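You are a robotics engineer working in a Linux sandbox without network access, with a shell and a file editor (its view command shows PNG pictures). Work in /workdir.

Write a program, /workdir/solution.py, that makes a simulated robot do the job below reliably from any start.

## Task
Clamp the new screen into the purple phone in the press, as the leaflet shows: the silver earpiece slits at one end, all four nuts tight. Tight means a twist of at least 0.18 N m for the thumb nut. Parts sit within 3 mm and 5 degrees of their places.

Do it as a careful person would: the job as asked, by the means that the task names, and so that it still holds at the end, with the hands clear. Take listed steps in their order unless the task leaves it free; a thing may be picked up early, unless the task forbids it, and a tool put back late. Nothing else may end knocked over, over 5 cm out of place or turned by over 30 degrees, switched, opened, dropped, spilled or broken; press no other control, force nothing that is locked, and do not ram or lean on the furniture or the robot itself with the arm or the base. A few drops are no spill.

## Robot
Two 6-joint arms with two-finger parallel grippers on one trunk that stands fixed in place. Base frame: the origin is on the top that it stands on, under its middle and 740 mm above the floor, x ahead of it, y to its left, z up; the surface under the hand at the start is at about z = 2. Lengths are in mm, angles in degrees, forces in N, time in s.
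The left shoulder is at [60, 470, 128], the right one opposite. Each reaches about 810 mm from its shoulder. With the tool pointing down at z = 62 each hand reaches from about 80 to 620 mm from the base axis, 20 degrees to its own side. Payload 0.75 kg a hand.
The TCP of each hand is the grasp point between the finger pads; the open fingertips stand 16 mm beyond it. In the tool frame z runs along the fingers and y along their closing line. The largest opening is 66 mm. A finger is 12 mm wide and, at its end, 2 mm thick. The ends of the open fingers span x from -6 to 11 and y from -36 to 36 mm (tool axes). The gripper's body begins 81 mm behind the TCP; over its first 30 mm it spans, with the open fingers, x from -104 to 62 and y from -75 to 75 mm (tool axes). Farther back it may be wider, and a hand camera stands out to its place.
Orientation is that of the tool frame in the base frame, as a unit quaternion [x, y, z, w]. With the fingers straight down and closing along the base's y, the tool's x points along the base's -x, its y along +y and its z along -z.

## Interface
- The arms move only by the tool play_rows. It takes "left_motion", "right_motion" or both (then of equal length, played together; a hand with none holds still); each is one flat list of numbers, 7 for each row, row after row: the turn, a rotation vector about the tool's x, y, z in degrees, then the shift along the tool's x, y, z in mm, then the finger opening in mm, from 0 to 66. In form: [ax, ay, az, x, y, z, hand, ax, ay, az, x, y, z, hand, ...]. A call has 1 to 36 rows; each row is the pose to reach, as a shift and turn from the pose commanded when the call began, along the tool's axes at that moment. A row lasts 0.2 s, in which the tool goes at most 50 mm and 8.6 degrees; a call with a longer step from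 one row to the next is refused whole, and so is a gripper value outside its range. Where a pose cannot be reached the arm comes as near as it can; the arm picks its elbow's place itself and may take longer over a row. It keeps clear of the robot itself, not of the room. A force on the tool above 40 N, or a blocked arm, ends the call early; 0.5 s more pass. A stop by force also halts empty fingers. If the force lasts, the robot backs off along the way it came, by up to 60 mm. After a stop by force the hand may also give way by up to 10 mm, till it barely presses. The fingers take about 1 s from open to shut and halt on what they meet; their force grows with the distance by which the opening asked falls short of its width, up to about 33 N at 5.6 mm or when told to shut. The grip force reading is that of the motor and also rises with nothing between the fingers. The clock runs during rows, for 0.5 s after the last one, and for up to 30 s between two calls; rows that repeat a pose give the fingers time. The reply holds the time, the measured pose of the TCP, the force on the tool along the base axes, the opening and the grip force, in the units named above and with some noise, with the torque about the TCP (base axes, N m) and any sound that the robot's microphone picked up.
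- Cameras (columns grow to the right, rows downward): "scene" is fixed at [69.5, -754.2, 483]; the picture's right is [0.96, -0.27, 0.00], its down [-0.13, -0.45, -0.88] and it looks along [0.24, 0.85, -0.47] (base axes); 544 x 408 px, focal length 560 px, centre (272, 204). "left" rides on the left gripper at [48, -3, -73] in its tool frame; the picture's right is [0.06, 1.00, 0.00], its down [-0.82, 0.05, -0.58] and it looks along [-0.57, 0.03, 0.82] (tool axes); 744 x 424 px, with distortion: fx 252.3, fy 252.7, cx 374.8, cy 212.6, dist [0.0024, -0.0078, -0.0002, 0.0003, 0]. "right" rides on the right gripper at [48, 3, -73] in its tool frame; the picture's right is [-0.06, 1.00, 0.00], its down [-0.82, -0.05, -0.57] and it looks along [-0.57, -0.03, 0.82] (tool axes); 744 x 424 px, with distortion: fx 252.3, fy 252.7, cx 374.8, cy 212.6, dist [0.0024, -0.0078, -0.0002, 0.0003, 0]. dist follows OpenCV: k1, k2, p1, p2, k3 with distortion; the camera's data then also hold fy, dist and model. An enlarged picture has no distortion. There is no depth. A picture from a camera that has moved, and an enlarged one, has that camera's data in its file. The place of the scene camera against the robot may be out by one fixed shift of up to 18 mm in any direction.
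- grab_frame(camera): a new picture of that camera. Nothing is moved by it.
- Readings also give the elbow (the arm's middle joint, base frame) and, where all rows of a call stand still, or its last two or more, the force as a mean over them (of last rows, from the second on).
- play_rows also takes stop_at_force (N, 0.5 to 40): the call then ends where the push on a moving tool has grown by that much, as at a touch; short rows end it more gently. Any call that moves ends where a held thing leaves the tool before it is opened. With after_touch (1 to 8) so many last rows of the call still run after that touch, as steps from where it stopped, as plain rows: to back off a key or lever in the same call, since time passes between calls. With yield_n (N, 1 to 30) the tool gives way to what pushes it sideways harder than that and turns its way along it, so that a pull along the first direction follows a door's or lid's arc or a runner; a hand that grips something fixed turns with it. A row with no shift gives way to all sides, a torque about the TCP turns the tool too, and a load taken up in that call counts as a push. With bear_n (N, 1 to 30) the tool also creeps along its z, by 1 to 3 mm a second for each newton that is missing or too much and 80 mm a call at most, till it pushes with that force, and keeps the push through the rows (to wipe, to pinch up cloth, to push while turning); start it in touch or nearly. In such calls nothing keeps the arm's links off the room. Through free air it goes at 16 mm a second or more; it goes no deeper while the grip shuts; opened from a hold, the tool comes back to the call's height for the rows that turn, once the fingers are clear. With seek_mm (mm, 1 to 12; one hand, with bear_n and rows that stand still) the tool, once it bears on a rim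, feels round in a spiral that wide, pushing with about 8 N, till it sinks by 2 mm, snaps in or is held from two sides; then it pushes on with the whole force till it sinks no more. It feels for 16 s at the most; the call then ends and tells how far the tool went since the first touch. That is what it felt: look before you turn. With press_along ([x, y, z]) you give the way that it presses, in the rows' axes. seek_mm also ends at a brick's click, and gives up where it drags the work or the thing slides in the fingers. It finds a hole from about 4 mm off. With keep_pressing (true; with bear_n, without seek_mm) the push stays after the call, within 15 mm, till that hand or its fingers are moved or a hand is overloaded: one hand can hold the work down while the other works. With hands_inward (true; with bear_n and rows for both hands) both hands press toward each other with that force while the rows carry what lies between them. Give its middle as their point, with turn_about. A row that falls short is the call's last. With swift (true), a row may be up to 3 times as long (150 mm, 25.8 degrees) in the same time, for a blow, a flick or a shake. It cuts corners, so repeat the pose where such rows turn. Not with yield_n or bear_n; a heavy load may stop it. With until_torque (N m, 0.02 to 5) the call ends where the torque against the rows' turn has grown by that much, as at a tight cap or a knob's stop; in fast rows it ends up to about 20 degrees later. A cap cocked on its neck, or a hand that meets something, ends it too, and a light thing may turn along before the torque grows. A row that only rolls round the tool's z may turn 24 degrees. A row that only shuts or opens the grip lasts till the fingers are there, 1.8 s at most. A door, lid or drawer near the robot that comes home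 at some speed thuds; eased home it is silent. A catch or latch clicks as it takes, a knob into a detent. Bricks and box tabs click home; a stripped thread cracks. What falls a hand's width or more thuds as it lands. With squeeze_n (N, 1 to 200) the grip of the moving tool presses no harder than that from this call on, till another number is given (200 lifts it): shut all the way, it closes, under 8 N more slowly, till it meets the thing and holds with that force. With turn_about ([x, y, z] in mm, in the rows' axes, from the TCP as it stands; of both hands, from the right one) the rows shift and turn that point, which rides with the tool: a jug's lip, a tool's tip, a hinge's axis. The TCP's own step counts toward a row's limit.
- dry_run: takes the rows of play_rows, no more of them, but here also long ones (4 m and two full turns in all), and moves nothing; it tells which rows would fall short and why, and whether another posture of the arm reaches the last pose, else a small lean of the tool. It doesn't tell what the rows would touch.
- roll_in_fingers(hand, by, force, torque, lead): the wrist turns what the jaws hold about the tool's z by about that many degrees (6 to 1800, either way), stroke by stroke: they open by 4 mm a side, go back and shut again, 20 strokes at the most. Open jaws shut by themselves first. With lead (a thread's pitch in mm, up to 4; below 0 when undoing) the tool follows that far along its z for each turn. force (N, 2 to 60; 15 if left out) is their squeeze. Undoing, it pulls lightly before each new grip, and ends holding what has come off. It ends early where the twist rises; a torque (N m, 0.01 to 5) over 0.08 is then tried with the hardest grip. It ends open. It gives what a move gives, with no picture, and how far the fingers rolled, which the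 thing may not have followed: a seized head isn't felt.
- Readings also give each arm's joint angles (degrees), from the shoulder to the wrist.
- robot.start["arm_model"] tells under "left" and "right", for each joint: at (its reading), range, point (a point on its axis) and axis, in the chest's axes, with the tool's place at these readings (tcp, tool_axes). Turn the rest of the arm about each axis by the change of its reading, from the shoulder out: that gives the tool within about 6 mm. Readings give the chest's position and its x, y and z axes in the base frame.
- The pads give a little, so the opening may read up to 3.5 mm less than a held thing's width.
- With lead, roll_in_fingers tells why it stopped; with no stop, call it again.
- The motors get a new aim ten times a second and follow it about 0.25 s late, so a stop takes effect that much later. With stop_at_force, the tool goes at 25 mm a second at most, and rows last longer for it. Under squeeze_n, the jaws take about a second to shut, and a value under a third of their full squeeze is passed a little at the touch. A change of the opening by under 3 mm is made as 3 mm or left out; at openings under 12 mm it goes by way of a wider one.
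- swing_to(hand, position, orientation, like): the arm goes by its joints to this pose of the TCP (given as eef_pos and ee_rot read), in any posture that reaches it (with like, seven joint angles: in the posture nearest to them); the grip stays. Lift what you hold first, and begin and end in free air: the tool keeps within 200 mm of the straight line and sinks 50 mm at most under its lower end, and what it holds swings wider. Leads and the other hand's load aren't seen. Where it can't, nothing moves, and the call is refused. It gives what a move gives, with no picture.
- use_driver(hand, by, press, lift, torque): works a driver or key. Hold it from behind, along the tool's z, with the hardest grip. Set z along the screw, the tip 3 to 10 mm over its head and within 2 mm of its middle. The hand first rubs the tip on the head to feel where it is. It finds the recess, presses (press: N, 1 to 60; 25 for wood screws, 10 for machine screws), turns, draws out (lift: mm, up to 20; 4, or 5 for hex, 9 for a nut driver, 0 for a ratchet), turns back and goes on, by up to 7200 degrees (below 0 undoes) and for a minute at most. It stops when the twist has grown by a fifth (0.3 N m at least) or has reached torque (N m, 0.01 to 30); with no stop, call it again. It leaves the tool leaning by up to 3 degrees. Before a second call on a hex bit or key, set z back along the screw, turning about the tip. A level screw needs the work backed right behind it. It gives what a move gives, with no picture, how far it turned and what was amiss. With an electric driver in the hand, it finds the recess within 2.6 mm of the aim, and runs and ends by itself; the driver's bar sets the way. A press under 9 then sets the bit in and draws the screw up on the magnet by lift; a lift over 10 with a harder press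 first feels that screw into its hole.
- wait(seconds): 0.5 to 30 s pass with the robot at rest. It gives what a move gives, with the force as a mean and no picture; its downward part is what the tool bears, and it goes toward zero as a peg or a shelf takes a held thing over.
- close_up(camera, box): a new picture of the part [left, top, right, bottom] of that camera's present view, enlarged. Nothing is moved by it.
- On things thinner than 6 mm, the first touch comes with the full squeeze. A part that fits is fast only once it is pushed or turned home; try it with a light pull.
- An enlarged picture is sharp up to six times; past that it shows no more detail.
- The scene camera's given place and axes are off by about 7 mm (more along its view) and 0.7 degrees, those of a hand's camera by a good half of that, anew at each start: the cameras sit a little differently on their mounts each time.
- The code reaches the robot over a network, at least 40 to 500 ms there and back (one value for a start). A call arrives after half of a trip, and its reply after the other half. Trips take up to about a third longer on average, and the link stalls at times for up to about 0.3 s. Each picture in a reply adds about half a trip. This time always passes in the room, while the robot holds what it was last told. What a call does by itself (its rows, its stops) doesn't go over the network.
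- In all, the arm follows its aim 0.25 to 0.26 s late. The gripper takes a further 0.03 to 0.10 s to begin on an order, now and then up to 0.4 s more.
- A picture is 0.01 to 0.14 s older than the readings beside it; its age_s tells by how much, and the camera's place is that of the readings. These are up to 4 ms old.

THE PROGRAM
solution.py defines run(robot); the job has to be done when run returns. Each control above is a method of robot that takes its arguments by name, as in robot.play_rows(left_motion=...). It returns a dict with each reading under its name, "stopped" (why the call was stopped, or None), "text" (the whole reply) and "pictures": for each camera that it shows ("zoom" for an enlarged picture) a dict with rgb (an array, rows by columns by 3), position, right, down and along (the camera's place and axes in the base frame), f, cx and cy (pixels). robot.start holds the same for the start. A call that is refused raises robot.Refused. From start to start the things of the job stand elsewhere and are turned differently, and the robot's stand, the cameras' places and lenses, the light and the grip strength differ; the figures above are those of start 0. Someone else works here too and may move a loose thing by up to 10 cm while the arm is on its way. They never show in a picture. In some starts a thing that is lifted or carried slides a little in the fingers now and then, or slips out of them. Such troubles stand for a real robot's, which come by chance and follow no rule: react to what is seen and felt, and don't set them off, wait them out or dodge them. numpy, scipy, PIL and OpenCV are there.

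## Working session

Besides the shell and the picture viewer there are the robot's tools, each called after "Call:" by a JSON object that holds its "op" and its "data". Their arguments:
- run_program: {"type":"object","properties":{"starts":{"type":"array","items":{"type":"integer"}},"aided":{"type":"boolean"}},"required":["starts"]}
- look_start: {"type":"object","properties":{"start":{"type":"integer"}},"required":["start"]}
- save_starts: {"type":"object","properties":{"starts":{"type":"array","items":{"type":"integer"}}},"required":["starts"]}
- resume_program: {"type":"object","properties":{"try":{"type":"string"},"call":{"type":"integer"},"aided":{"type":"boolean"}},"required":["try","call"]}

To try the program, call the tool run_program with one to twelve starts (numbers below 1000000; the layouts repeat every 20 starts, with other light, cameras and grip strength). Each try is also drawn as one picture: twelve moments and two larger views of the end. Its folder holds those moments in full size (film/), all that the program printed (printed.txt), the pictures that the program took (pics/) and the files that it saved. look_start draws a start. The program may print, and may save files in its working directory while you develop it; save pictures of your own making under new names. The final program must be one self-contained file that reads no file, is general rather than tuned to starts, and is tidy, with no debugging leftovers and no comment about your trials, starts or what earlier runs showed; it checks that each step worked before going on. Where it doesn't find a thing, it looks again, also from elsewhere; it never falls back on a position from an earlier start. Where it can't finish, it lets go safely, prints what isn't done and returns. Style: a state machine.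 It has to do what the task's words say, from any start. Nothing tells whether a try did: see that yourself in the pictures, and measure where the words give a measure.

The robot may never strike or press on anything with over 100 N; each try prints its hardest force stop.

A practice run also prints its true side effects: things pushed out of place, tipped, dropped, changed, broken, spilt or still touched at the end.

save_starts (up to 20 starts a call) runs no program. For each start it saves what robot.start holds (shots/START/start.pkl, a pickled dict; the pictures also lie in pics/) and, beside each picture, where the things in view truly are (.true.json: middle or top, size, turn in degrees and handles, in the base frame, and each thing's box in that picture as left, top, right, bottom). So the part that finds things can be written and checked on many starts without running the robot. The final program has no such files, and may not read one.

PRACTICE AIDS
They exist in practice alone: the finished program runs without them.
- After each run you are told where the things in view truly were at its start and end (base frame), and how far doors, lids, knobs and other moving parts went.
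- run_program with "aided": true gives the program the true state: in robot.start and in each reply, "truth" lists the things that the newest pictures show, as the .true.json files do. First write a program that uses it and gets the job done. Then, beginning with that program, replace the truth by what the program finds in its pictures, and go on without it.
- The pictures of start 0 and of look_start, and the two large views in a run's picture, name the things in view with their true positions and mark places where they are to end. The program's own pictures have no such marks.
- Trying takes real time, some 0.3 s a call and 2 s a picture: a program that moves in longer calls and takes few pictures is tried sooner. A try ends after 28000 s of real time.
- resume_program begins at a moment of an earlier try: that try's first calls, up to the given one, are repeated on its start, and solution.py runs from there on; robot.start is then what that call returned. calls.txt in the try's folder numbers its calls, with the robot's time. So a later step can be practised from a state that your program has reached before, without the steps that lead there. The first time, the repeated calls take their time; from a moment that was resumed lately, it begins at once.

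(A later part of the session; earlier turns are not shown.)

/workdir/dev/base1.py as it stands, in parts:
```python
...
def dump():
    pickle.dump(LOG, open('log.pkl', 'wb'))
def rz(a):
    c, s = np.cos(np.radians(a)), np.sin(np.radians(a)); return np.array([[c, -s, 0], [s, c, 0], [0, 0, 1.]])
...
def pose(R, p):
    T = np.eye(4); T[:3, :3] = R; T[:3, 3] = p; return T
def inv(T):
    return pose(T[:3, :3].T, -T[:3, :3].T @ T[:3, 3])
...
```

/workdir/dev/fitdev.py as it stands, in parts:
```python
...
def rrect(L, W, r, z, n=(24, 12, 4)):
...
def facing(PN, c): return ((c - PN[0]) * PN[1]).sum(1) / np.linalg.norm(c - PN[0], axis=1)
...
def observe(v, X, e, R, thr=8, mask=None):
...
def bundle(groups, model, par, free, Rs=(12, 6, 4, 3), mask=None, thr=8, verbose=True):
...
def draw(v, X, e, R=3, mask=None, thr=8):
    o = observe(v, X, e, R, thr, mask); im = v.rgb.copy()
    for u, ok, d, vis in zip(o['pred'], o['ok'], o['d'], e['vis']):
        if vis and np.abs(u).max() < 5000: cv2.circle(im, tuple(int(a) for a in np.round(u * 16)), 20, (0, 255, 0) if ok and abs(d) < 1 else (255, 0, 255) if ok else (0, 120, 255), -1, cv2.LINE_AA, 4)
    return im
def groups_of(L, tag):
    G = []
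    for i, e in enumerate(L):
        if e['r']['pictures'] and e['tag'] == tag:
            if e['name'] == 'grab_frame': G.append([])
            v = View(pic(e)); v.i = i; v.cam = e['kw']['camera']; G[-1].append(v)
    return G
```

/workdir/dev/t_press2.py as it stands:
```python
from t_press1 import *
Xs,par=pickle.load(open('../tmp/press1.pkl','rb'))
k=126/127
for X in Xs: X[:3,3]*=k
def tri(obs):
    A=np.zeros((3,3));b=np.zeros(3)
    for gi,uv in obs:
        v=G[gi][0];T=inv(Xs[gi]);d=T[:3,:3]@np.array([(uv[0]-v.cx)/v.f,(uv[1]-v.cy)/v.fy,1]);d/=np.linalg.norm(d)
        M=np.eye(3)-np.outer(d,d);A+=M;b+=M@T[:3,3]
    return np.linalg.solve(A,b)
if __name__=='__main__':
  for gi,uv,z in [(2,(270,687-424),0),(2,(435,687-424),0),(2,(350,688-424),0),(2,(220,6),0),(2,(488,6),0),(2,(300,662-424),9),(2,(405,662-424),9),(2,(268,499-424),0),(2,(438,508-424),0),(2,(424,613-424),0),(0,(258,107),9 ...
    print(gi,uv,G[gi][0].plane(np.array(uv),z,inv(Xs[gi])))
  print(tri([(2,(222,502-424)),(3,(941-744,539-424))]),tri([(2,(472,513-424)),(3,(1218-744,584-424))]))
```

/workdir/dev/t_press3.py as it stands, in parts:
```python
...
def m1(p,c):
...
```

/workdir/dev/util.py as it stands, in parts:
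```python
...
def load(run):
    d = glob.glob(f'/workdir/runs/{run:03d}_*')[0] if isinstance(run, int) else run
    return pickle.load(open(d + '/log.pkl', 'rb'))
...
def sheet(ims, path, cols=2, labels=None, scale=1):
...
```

View /workdir/runs/007_start3/film.png

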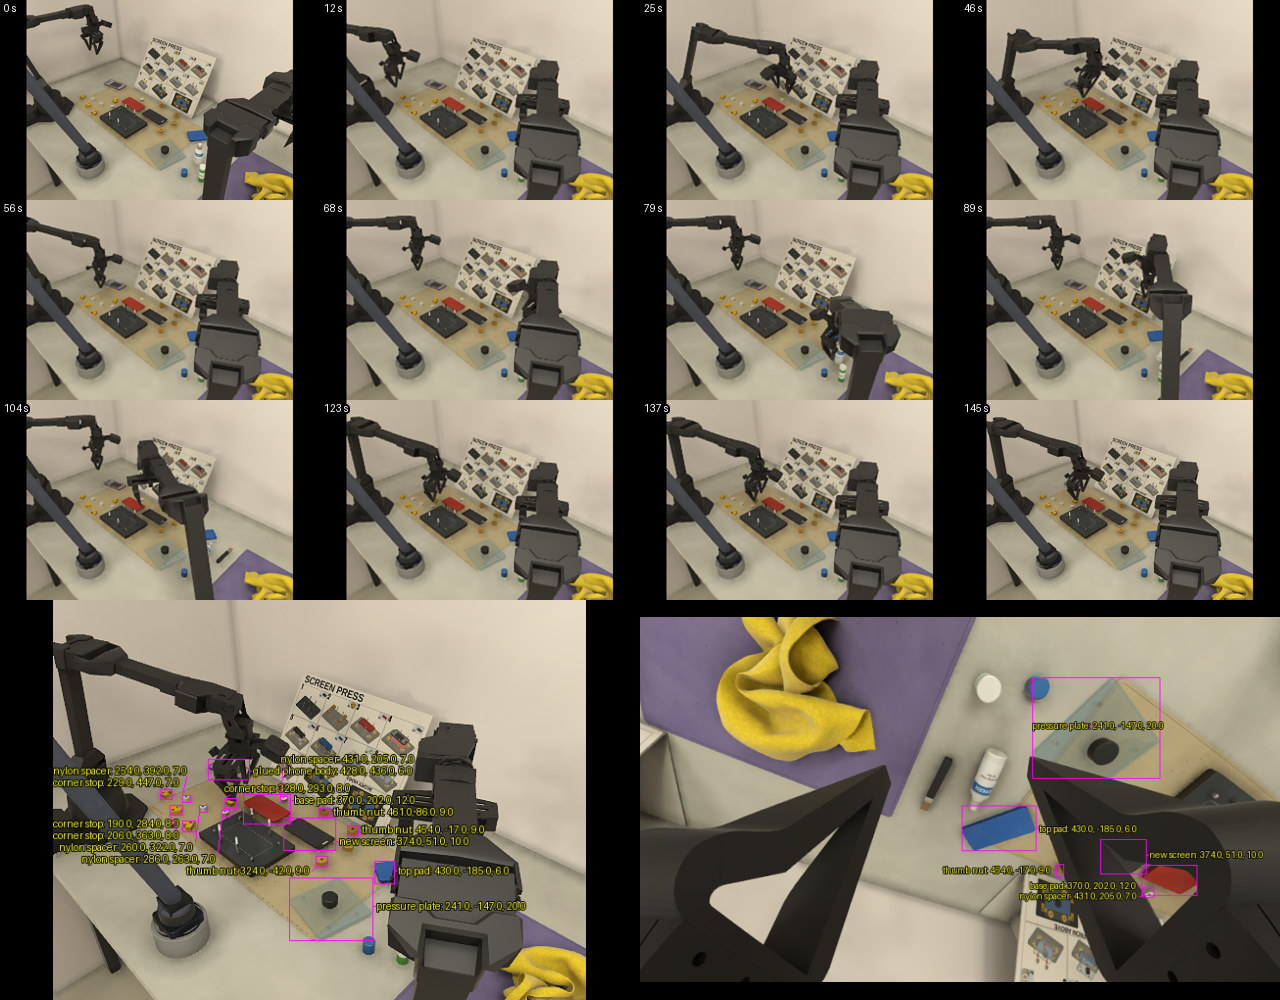

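```bash
cd /workdir/dev; cat > t_cal1.py <<'EOF'
from t_press3 import *
import sys
Xs,par=pickle.load(open('../tmp/press3.pkl','rb'))
par['zu']=par['zv']=0
def m2(p,c):
    es=[E(rrect(p['Lo'],p['Wo'],p['ro'],0),1,name='line')]
    PN=rrect(p['L'],p['W'],p['r'],p['zt'],(30,20,3)); es.append(E(PN,0,-LUM,facing(PN,c)<-0.05,name='base'))
    return cat(es)
res={}
for s in (0,1,3,6,7,12):
    L=load(f'../runs/007_start{s}')
    th={t['name']:t for t in L[0]['r'].get('truth',[])} or {t['name']:t for t in json.load(open(f'../shots/{s}/pics/000_scene.true.json'))['things']}
    C=(np.array(th['base pad']['centre'])+th['new screen']['centre'])/2-[127,22,-4]
    ims=[];res[s]=[]
    for vs in groups_of(L,'cal'):
        v=vs[0]; best=None
        q=None
        sh=np.array([60,470 if v.cam=='left' else -470,128.])
        d=v.T[:3,3]-sh; a=np.array([-d[1],d[0],0]); a/=np.linalg.norm(a)
        for ang in (3,5.5):
         for dx,dy in ((0,0),(-14,0),(14,0),(0,14),(0,-14),(14,14),(-14,-14),(14,-14),(-14,14)):
            Rr=Rot.from_rotvec(a*ang,degrees=True).as_matrix()
            Tt=pose(Rr@v.T[:3,:3],v.T[:3,3]+[0,0,-12]-d/np.linalg.norm(d)*8)
            g=[[inv(Tt)@pose(rz(90),C+[dx,dy,0]),[v]]]
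            try:
                bundle(g,m2,par,[],Rs=(20,8),mask=finger,verbose=False)
            except Exception: continue
            e=m2(par,inv(g[0][0])[:3,3]); o=observe(v,g[0][0],e,3,5,finger); sc=(o['ok']&(abs(o['d'])<0.8)).sum()
            if best is None or sc>best[0]: best=(sc,g[0][0],(o['ok']&(abs(o['d'])<0.8)).sum()/max(o['ok'].sum(),1))
            if best[0]>110 and best[2]>0.9: break
         if best and best[0]>110 and best[2]>0.9: break
        g=[[best[1],[v]]]; bundle(g,m1,par,[],Rs=(3,2),mask=finger,verbose=False)
        W=v.T@g[0][0]
        print(s,v.cam,v.T[:3,3],best[0],round(best[2],2),(Rot.from_matrix(W[:3,:3]@rz(-90))).as_rotvec(degrees=True),W[:3,3],flush=True)
        res[s].append((v.cam,v.T,g[0][0],best[0],best[2],v.i))
        ims.append(draw(v,g[0][0],m1(par,inv(g[0][0])[:3,3]),3,finger))
    sheet(ims,f'../tmp/cal{s}.png',4,scale=0.6)
pickle.dump(res,open('../tmp/cal1.pkl','wb'))
EOF
time python3 t_cal1.py
```

```text
0 left [284.  376.2 298.2] 145 0.89 [-3.91 -0.29  1.05] [252.53  11.29  51.82]
0 left [119.9 336.7 271.2] 130 0.93 [-4.09  1.13  1.13] [241.35  12.1   46.69]
0 left [139.3 326.4 183.8] 131 0.92 [-4.1   1.25  1.94] [247.03  19.48  45.54]
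0 left [267.4 319.4 169.1] 147 0.99 [-4.15 -0.07  2.07] [253.44  19.38  48.1 ]
0 left [410.1 326.7 195.7] 136 0.96 [-4.14 -0.59  1.71] [254.74  14.17  45.12]
0 left [427.7 168.8 194.4] 134 0.99 [-4.21  0.34  1.42] [248.88  14.98  40.98]
0 left [437.5 141.4 284.8] 136 0.96 [-4.21  0.36  0.79] [248.31  11.27  39.23]
0 left [327.7 141.  189.2] 133 0.98 [-4.17  1.06  1.6 ] [244.85  16.87  38.24]
0 left [182.6 173.9 194.9] 138 0.99 [-3.93  1.61  1.77] [241.58  18.76  37.74]
0 left [223.1 127.8 192.2] 155 0.96 [-3.93  1.63  1.94] [242.53  20.91  36.34]
0 left [221.7  88.6 292.3] 178 0.99 [-3.97  1.35  0.61] [238.83  11.39  33.71]
0 left [275.2  -3.8 206.4] 108 0.99 [-3.86  1.22  1.24] [240.78  14.25  34.46]
0 right [ 281.9 -378.7  299.5] 67 0.71 [ 4.4  -1.04  7.59] [286.65 101.83  -0.65]
0 right [ 119.8 -338.6  273.1] 54 0.71 [-3.97  0.85  3.22] [261.86  41.33  45.28]
0 right [ 141.7 -329.6  184.1] 52 0.55 [1.74 3.6  8.64] [251.95  26.58  45.34]
0 right [ 267.6 -318.2  168. ] 65 0.6 [-11.19   0.18   1.9 ] [257.68  54.67  45.18]
0 right [ 409.1 -328.2  196.7] 84 0.69 [ 4.55 -2.48 -0.4 ] [229.73   1.15  28.4 ]
0 right [ 425.6 -173.3  194.1] 95 0.86 [ 1.36 -4.18  2.5 ] [248.81   1.86  34.16]
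0 right [ 432.7 -150.4  287.1] 135 0.96 [-1.11 -0.21  5.46] [235.83  12.14  16.73]
0 right [ 319.8 -143.7  191. ] 65 0.68 [ 6.33 -6.62 -0.49] [248.08  14.45  36.85]
0 right [ 186.8 -174.9  194.5] 52 0.49 [ 3.77 -3.56  2.42] [227.64  13.6   42.27]
0 right [ 224.4 -128.   190.8] 128 0.76 [-1.88 -1.2   6.01] [247.64  28.28  17.45]
0 right [222.  -89.8 292.5] 146 0.98 [-1.45  0.7   5.5 ] [247.45  26.33  17.61]
0 right [276.4   2.9 207.3] 81 0.99 [-2.14  0.03  5.87] [249.93  11.28  17.46]
1 left [290.8 377.7 299.8] 101 0.84 [ 3.21  0.33 -2.34] [212.4   59.64  53.47]
1 left [130.5 341.8 270.7] 81 0.84 [-3.53  1.4  -0.69] [199.48  -8.87  29.13]
1 left [149.3 328.5 179.4] 74 0.54 [-1.18  4.07  0.64] [187.98  35.15  48.63]
1 left [281.1 320.8 163.6] 82 0.73 [-7.94 -2.81  6.24] [210.52  27.53  32.26]
1 left [417.3 327.8 190.4] 138 0.97 [-1.28 -1.34  0.71] [205.39  22.23  18.85]
1 left [432.3 166.7 187.7] 137 0.97 [-1.54 -1.14  0.46] [203.07  20.85  18.36]
1 left [442.5 137.8 270.3] 139 0.97 [-1.57 -0.93  0.46] [204.14  18.66  16.98]
1 left [337.6 130.8 177.4] 131 0.99 [-1.49 -0.7   0.41] [201.93  21.53  19.26]
1 left [204.6 176.4 185.9] 97 0.84 [-1.51  0.04  0.52] [200.82 -13.78  22.33]
1 left [225.5 127.4 182.8] 68 0.67 [-6.64  2.04 -0.7 ] [200.99  -0.07  26.86]
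1 left [224.5  86.7 285.1] 65 0.74 [-1.64 -4.6   0.16] [198.3  -10.91  25.5 ]
1 left [252.9  47.3 196.6] 30 0.79 [-4.87  7.8   0.06] [200.41 -11.03  43.74]
1 right [ 289.3 -376.   298.9] 87 0.77 [ 8.86 -5.81 -4.02] [209.08  16.67  15.74]
1 right [ 127.2 -341.3  271.5] 85 0.78 [ 9.83 -0.03  5.91] [199.83  32.13  26.66]
1 right [ 148.5 -329.1  183.3] 77 0.62 [ 7.79 -0.93  6.45] [189.6   35.66  22.09]
1 right [ 276.  -318.3  168.9] 66 0.58 [ 7.67 -7.3  -4.99] [199.67  16.27  19.48]
1 right [ 413.5 -323.5  196.3] 95 0.81 [ 3.92 -7.06 -4.09] [218.71  -3.8   19.67]
1 right [ 429.5 -167.3  193.3] 84 0.78 [ 2.26 -9.51 -4.42] [240.15   4.25  32.74]
1 right [ 438.4 -139.8  282.8] 133 0.96 [-1.22 -2.88  0.15] [205.44  30.8   -4.46]
1 right [ 334.2 -134.6  189.4] 93 0.82 [-0.49 -3.92  1.64] [200.78  28.7    5.4 ]
1 right [ 203.  -178.4  194.5] 165 0.95 [-0.02 -3.35  2.05] [198.15  35.78   9.52]
1 right [ 222.9 -127.6  191.6] 74 0.63 [-0.87  3.76  1.51] [200.38  28.64  18.45]
1 right [222.6 -88.4 292. ] 100 0.83 [ 0.04 -3.42  0.81] [207.2   38.42   5.08]
1 right [248.3 -41.  207.2] 56 0.93 [-0.24 -3.86  1.42] [206.87  16.82  23.68]
3 left [286.2 377.1 298.9] 140 0.84 [-1.78  1.33  1.69] [247.83 118.7   23.97]
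3 left [115.  331.4 270.8] 44 0.69 [  1.51 -11.18   3.45] [239.38 113.42  84.78]
3 left [133.4 326.6 183.2] 42 0.66 [-3.68 -3.29  1.71] [241.87  88.35  40.63]
3 left [269.2 320.6 169.2] 99 0.85 [-1.59  1.41  2.72] [252.86  86.53  22.74]
3 left [419.1 323.  196.7] 131 0.96 [-1.77  0.85  2.21] [250.86 119.49  24.88]
3 left [436.3 148.2 193.7] 113 0.84 [-1.83  1.29  2.08] [243.87 123.46  22.02]
3 left [449.3 111.9 283.8] 94 0.77 [ 1.89 10.41 -2.12] [214.08 110.7  -13.17]
3 left [299.1 147.2 190.6] 64 0.91 [-1.85  1.36  2.42] [244.13  87.04  21.25]
3 left [199.9 179.  198.3] 81 0.78 [-0.98  2.33  2.31] [243.95  91.44  18.25]
3 left [224.7 130.  192.7] 50 0.88 [-1.18  2.62  2.24] [242.02  89.68  19.52]
3 left [222.2  88.6 293.4] 97 0.89 [-1.09  1.95  1.35] [240.65  88.33  18.97]
3 left [276.2  -3.8 207.1] 96 0.91 [-1.4  1.4  1.9] [244.97  87.49  20.36]
3 right [ 281.6 -377.7  299.8] 163 0.94 [ 0.24 -1.32 -0.38] [258.93 140.62  14.6 ]
3 right [ 122.8 -339.1  272.6] 89 0.74 [8.91 1.99 5.31] [248.53 132.06  34.99]
3 right [ 143.2 -329.6  185.5] 63 0.59 [-12.58  -0.4  -15.46] [240.96  88.05  51.09]
3 right [ 267.5 -319.8  168.1] 119 1.0 [ 0.31 -1.28 -0.43] [255.46 137.73  17.48]
3 right [ 403.6 -326.3  194.4] 126 0.89 [ 0.21 -1.39 -0.52] [256.32 138.64  13.  ]
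3 right [ 418.7 -181.1  195.1] 133 0.92 [ 0.47 -1.16 -0.46] [252.11 141.52  12.61]
3 right [ 419.  -159.1  285.4] 134 0.93 [ 0.48 -1.38 -0.74] [254.5 143.6  12. ]
3 right [ 310.2 -145.   189.3] 139 0.97 [ 0.62 -0.81 -0.39] [252.51 141.06  14.94]
3 right [ 191.8 -176.5  194.5] 69 0.57 [9.67 0.61 1.4 ] [251.98 143.04  24.4 ]
3 right [ 218.2 -126.2  192.1] 166 0.96 [ 0.64 -0.54 -0.44] [252.98 140.34  18.26]
3 right [221.4 -88.5 293.9] 118 0.96 [ 0.79 -0.4  -0.53] [253.96 139.93  15.48]
3 right [263.   -6.1 208.5] 11 0.73 [11.81 41.17  8.18] [253.34 113.01 110.34]
6 left [283.2 377.8 301. ] 86 0.8 [-0.34  1.85  0.68] [248.66  95.15  50.08]
6 left [117.  337.9 272.4] 56 0.64 [ 7.42 -0.17  3.1 ] [241.22  28.67  84.03]
6 left [135.5 327.9 185. ] 53 0.74 [2.01 0.43 2.36] [266.3   22.01  60.17]
6 left [268.1 320.7 168.5] 56 0.65 [ 2.67 -0.02  2.41] [274.8   35.98  50.64]
6 left [412.1 325.3 197.5] 81 0.84 [-2.38 -1.75  3.84] [254.84  57.61  18.74]
6 left [434.3 162.5 193.9] 78 0.81 [ 1.83  2.45 -1.37] [235.7   28.26   0.19]
6 left [446.7 130.2 280.9] 86 0.78 [ 4.46 -4.58 -3.9 ] [257.77  49.73  28.37]
6 left [300.  147.  191.1] 56 0.9 [-0.18 -2.24  0.79] [249.75  59.03  32.25]
6 left [200.2 177.4 196. ] 59 0.68 [  1.17 -11.31   0.44] [246.2   56.48  26.31]
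6 left [223.  128.8 192.4] 84 0.87 [0.35 1.01 0.45] [246.69  40.3   14.07]
6 left [220.8  87.  299. ] 106 0.86 [0.03 0.75 0.45] [247.12  41.07  13.46]
6 left [275.4  -4.4 207.3] 90 0.91 [-0.63  0.14  0.62] [252.56  66.43  13.33]
6 right [ 282.4 -378.2  299.2] 76 0.65 [-2.84  0.24 -2.18] [240.06  24.76  68.95]
6 right [ 121.  -338.2  269.4] 57 0.48 [-5.24 -2.25 -1.44] [197.83 -59.9  113.79]
6 right [ 144.1 -327.6  183.3] 61 0.63 [-18.97 -12.8  -11.06] [287.59 121.06  44.46]
6 right [ 266.3 -318.7  168.3] 139 0.99 [1.22 1.61 0.74] [236.66  81.17  27.32]
6 right [ 406.3 -328.8  196.3] 131 0.92 [1.82 1.97 1.08] [233.31  81.89  34.27]
6 right [ 421.7 -177.3  196.3] 140 0.97 [1.44 2.3  1.41] [235.13  75.9   30.09]
6 right [ 424.5 -156.1  283.7] 136 0.96 [1.8  1.71 2.25] [231.43  76.89  30.82]
6 right [ 318.8 -145.7  188.6] 140 0.98 [0.82 2.35 1.33] [236.74  77.81  25.01]
6 right [ 190.1 -176.3  196. ] 76 0.63 [9.48 3.49 2.48] [235.69  78.96  29.88]
6 right [ 219.2 -129.3  191.5] 166 0.97 [0.24 1.74 1.1 ] [240.19  79.52  20.55]
6 right [222.1 -88.2 292.1] 109 0.96 [0.57 2.65 2.12] [232.58  82.04  21.47]
6 right [257.7 -13.8 207.9] 42 0.95 [0.67 2.57 1.73] [244.13  77.71  24.92]
7 left [295.7 375.4 299.7] 137 0.94 [-2.33 -1.79  3.64] [214.52 112.97  18.07]
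7 left [122.2 340.6 273.4] 75 0.84 [-6.43  0.74  1.53] [206.23  89.4   26.31]
7 left [141.9 330.  182.1] 69 0.72 [ -1.85 -11.42   4.22] [186.62  88.22  40.62]
7 left [284.3 318.7 167.8] 65 0.64 [-8.55 -3.74  9.83] [213.23 106.89  26.62]
7 left [426.6 317.9 195.2] 135 0.94 [-2.42 -1.94  3.94] [209.43 110.49  12.87]
7 left [436.7 142.7 194.3] 137 0.98 [-2.6  -0.96  3.8 ] [200.44 111.06  11.27]
7 left [450.1 110.  285.2] 152 1.0 [-2.09 -0.62  3.48] [198.77 108.77   9.58]
7 left [349.8  98.  189. ] 132 0.99 [-2.78 -0.5   3.84] [195.76 115.74  11.4 ]
7 left [198.9 176.9 195.2] 67 0.71 [-6.1  -2.11  5.15] [195.96  87.16  18.37]
7 left [224.5 126.6 190.8] 42 0.82 [-2.78  0.07  4.09] [190.62  87.61  29.61]
7 left [223.3  86.9 291.9] 106 0.96 [-2.44 -1.31  3.46] [192.31 112.78   7.54]
7 left [274.2  78.7 210.1] 37 0.95 [-2.78 -2.56  4.09] [189.57 110.04   7.57]
7 right [ 285.7 -377.3  299. ] 66 0.71 [  1.9  -16.21  -0.95] [216.71  98.03  47.66]
7 right [ 127.6 -341.9  272.2] 61 0.76 [-0.37 -5.47  3.8 ] [209.   100.15  90.53]
7 right [ 150.5 -329.4  185.2] 37 0.45 [-32.06  -8.38 -52.95] [257.32 233.49  -4.02]
7 right [ 273.5 -321.1  168.8] 41 0.79 [-10.95  -2.78   2.05] [220.67 120.16  37.37]
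7 right [ 408.5 -327.1  196.2] 73 0.57 [-9.97 -9.59 21.37] [239.22  35.77  60.67]
7 right [ 422.1 -176.   194.2] 59 0.62 [-0.95  4.86  0.03] [244.77  57.49  48.15]
7 right [ 428.3 -154.2  283.2] 96 0.79 [  4.53 -10.02  -4.98] [237.04 100.08  32.68]
7 right [ 321.  -142.3  188.5] 89 0.77 [ 4.97 -6.49 -3.23] [208.42 119.42  19.69]
7 right [ 202.5 -176.1  194.4] 83 0.62 [ 7.85 -2.97  2.76] [196.53 139.2   18.05]
7 right [ 240.  -127.4  191.2] 78 0.55 [ 7.9  -2.32  4.57] [198.34 134.28  17.47]
7 right [231.  -94.  294.5] 130 0.92 [-1.05 -2.82  1.44] [210.46 133.57  10.9 ]
7 right [255.9 -16.8 207.2] 0 0.0 [ 2.72 -1.28  0.4 ] [199.8  123.72  33.61]
12 left [290.5 376.5 299.2] 137 0.96 [-1.88 -0.14  1.06] [205.97  15.68  30.53]
12 left [127.4 340.1 269.3] 81 0.85 [-4.6   1.43 -0.05] [202.21 -15.23  35.15]
12 left [147.1 327.9 184.3] 79 0.8 [-1.58  0.9   1.78] [204.58 -22.39  33.19]
12 left [277.6 318.  168.7] 133 0.92 [-1.95  0.05  1.27] [206.01  18.15  31.  ]
12 left [414.4 324.5 195. ] 141 0.98 [-1.7  -0.41  1.3 ] [206.59  15.95  28.54]
12 left [431.8 163.4 193.3] 135 0.99 [-1.84  0.01  1.18] [200.25  16.06  27.91]
12 left [442.  137.1 283.8] 138 0.95 [-1.37  0.44  0.73] [200.56  15.96  27.95]
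12 left [336.4 131.3 189.9] 133 0.98 [-1.64  0.69  1.22] [199.02  17.78  28.41]
12 left [202.  176.1 195.6] 97 0.85 [-2.    0.14  1.3 ] [200.02   8.96  29.05]
12 left [224.5 127.5 190.5] 141 0.9 [-1.97  1.24  1.29] [199.45  21.02  28.71]
12 left [222.5  87.7 291.6] 94 0.88 [-2.36 -1.27  0.83] [198.35  12.76  29.19]
12 left [251.5  48.7 208.8] 31 0.86 [-2.08 35.69  0.69] [211.22   6.73  99.8 ]
12 right [ 290.2 -376.1  298.2] 88 0.75 [ 8.32 -3.53 -2.1 ] [198.05  12.81  21.53]
12 right [ 127.1 -341.4  273.2] 60 0.51 [9.27 5.02 7.6 ] [184.1   -3.21  47.46]
12 right [ 149.4 -327.6  184.7] 60 0.57 [13.68 -0.03  5.1 ] [189.72  22.34  32.43]
12 right [ 275.  -320.7  168.8] 78 0.66 [ 6.7  -4.12 -4.33] [195.17  20.1   20.6 ]
12 right [ 412.8 -326.   196. ] 98 0.83 [ 1.42 -3.56 -2.12] [206.5    0.41  21.64]
12 right [ 429.2 -167.5  193.4] 92 0.81 [ 0.76 -4.52 -0.59] [217.06   9.73  26.81]
12 right [ 439.3 -142.5  283. ] 141 0.99 [-1.25 -1.08  1.76] [203.34  21.14   9.64]
12 right [ 332.8 -133.3  190.1] 88 0.82 [ 0.73 -4.07  0.46] [208.3   18.94  24.31]
12 right [ 201.7 -176.2  196. ] 71 0.6 [ 3.46 -2.99  1.31] [199.21  50.61  19.21]
12 right [ 225.1 -127.7  191.2] 91 0.82 [-0.32 -1.46  2.9 ] [200.67  61.53  14.7 ]
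12 right [222.8 -88.7 292.6] 126 0.98 [-0.97 -1.24  1.98] [204.52  24.25  15.89]
12 right [251.7 -40.2 207.6] 30 0.71 [69.53 19.6  23.21] [216.12  67.77 -45.95]
real	1m39.140s
user	1m38.677s
sys	0m0.562s
```

```bash
cd /workdir; ls; ls dev runs tmp; cat dev/base1.py
```

```text
dev
pics
runs
shots
solution.py
start0
tmp
dev:
base0.py
base1.py
fitdev.py
t_cal1.py
t_db.py
t_fk.py
t_press0.py
t_press1.py
t_press2.py
t_press3.py
t_press4.py
util.py

runs:
002_start1
003_start0
004_start0
005_start0
006_start0
007_start0
007_start1
007_start12
007_start3
007_start6
007_start7

tmp:
a.png
b.png
cal0.png
cal1.pkl
cal1.png
cal12.png
cal3.png
cal6.png
cal7.png
db.pkl
press1.pkl
press3.pkl
scenes0.png
scenes1.png
truth.txt
import numpy as np, cv2, pickle, time
from scipy.spatial.transform import Rotation as Rot
np.set_printoptions(precision=2, suppress=True, linewidth=200)
LOG = []
def call(robot, name, tag=None, **kw):
    t0 = time.time()
    r = getattr(robot, name)(**kw)
    e = {k: v for k, v in r.items() if k != 'pictures'}
    e['pictures'] = {c: dict(p) for c, p in r.get('pictures', {}).items()}
    for c, p in e['pictures'].items():
        p['rgb'] = cv2.imencode('.png', p['rgb'][:, :, ::-1])[1]
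    LOG.append(dict(name=name, kw=kw, tag=tag, r=e, dt=time.time() - t0))
    return r
def dump():
    pickle.dump(LOG, open('log.pkl', 'wb'))
def rz(a):
    c, s = np.cos(np.radians(a)), np.sin(np.radians(a)); return np.array([[c, -s, 0], [s, c, 0], [0, 0, 1.]])
def ry(a):
    c, s = np.cos(np.radians(a)), np.sin(np.radians(a)); return np.array([[c, 0, s], [0, 1., 0], [-s, 0, c]])
def rx(a):
    c, s = np.cos(np.radians(a)), np.sin(np.radians(a)); return np.array([[1., 0, 0], [0, c, -s], [0, s, c]])
def pose(R, p):
    T = np.eye(4); T[:3, :3] = R; T[:3, 3] = p; return T
def inv(T):
    return pose(T[:3, :3].T, -T[:3, :3].T @ T[:3, 3])
def down(p, yaw=0, pitch=0, roll=0):
    return pose(rz(yaw) @ ry(180 + pitch) @ rx(roll), p)
UP, FORE, HAND = np.array([59.5, 0, 300.]), 300., 199.75
def fk(sh, q):
    A = rz(q[0]) @ ry(q[1]); B = A @ ry(q[2]); R = B @ rz(q[3]) @ ry(q[4]) @ rz(q[5])
    return pose(R, sh + A @ UP + FORE * B[:, 2] + HAND * R[:, 2])
def ik(sh, T):
    w = T[:3, 3] - HAND * T[:3, 2] - sh
    a, d = np.linalg.norm(UP), np.linalg.norm(w)
    c = (d * d - a * a - FORE ** 2) / (2 * a * FORE)
    if abs(c) > 1: return None
    bend = np.arccos(c); off = np.arctan2(UP[0], UP[2])
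    q0 = np.arctan2(w[1], w[0])
    q1 = np.arctan2(np.hypot(w[0], w[1]), w[2]) - np.arctan2(FORE * np.sin(bend), a + FORE * c) - off
    q = np.degrees([q0, q1, bend + off])
    M = (rz(q[0]) @ ry(q[1] + q[2])).T @ T[:3, :3]
    return np.r_[q, np.degrees([np.arctan2(M[1, 2], M[0, 2]), np.arccos(M[2, 2]), np.arctan2(M[2, 1], -M[2, 0])])]
class Arm:
    def __init__(s, robot, h):
        s.robot, s.h = robot, h
        s.sh = np.array([60, 470 if h == 'left' else -470, 128.])
        s.read(robot.start); s.qc = s.q.copy(); s.g = 66
    def read(s, r):
        s.T = pose(Rot.from_quat(r[s.h + '_ee_rot']).as_matrix(), r[s.h + '_eef_pos']); s.q = ik(s.sh, s.T); s.r = r
    def play(s, qs, tag=None, gs=None, **kw):
        for k in range(0, len(qs), 36):
            part = qs[k:k + 36]
            B = inv(fk(s.sh, s.qc)); rows = []
            for i, q in enumerate(part):
                D = B @ fk(s.sh, q)
                rows += list(Rot.from_matrix(D[:3, :3]).as_rotvec(degrees=True)) + list(D[:3, 3]) + [s.g if gs is None else gs[k + i]]
            r = call(s.robot, 'play_rows', tag=dict(h=s.h, qs=np.array(part), q0=s.qc, tag=tag), **{s.h + '_motion': [float(v) for v in rows]}, **kw)
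            s.qc = np.array(part[-1]); s.read(r)
            odd = [(k, v) for k, v in r.items() if not k.startswith(('left_', 'right_', 'chest', 'text', 'pictures', 'truth')) and 'joints allow' not in k and v is not None]
            print(s.h, tag, 'q', s.q, 'cmd-read', s.qc - s.q, 'F', r[s.h + '_force'], odd, round(LOG[-1]['dt'], 1))
        return r
    def swing(s, T):
        r = call(s.robot, 'swing_to', tag=dict(h=s.h, T=T), hand=s.h, position=[float(v) for v in T[:3, 3]], orientation=[float(v) for v in Rot.from_matrix(T[:3, :3]).as_quat()])
        s.qc = ik(s.sh, T); s.read(r)
        print('swing', s.qc - s.q, r['t'], LOG[-1]['dt'], r['text'][-300:])
    def go(s, T, hold=1, tag=None, g=None):
        if g is not None: s.g = g
        q = ik(s.sh, T); A = fk(s.sh, s.qc)
        n = int(max(1, np.ceil(np.linalg.norm(T[:3, 3] - A[:3, 3]) / 40), np.ceil(np.abs(Rot.from_matrix(A[:3, :3].T @ T[:3, :3]).magnitude()) * 57.3 / 7), np.ceil(abs((q[5] - q[0]) - (s.qc[5] - s.qc[0])) / 7)))
        qs = [s.qc + (q - s.qc) * i / n for i in range(1, n + 1)]
        qs = qs + [q] * hold
        for k in range(0, len(qs), 20):
            r = s.play(qs[k:k + 20], tag)
        return r
def zoom_at(robot, h, pic, P, size_mm, tag=None, dp=(0, 0)):
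    d = np.array(P, float) - pic['position']
    z = d @ pic['along']
    u = pic['cx'] + pic['f'] * (d @ pic['right']) / z + dp[0]; v = pic['cy'] + pic['f'] * (d @ pic['down']) / z + dp[1]
    hh = max(424 / 12, pic['f'] * size_mm / z / 2); hw = hh * 744 / 424
    hw = min(hw, 372); hh = min(hh, 212)
    u = np.clip(u, hw, 744 - hw); v = np.clip(v, hh, 424 - hh)
    return call(robot, 'close_up', tag=tag, camera=h, box=[float(u - hw), float(v - hh), float(u + hw), float(v + hh)])
```

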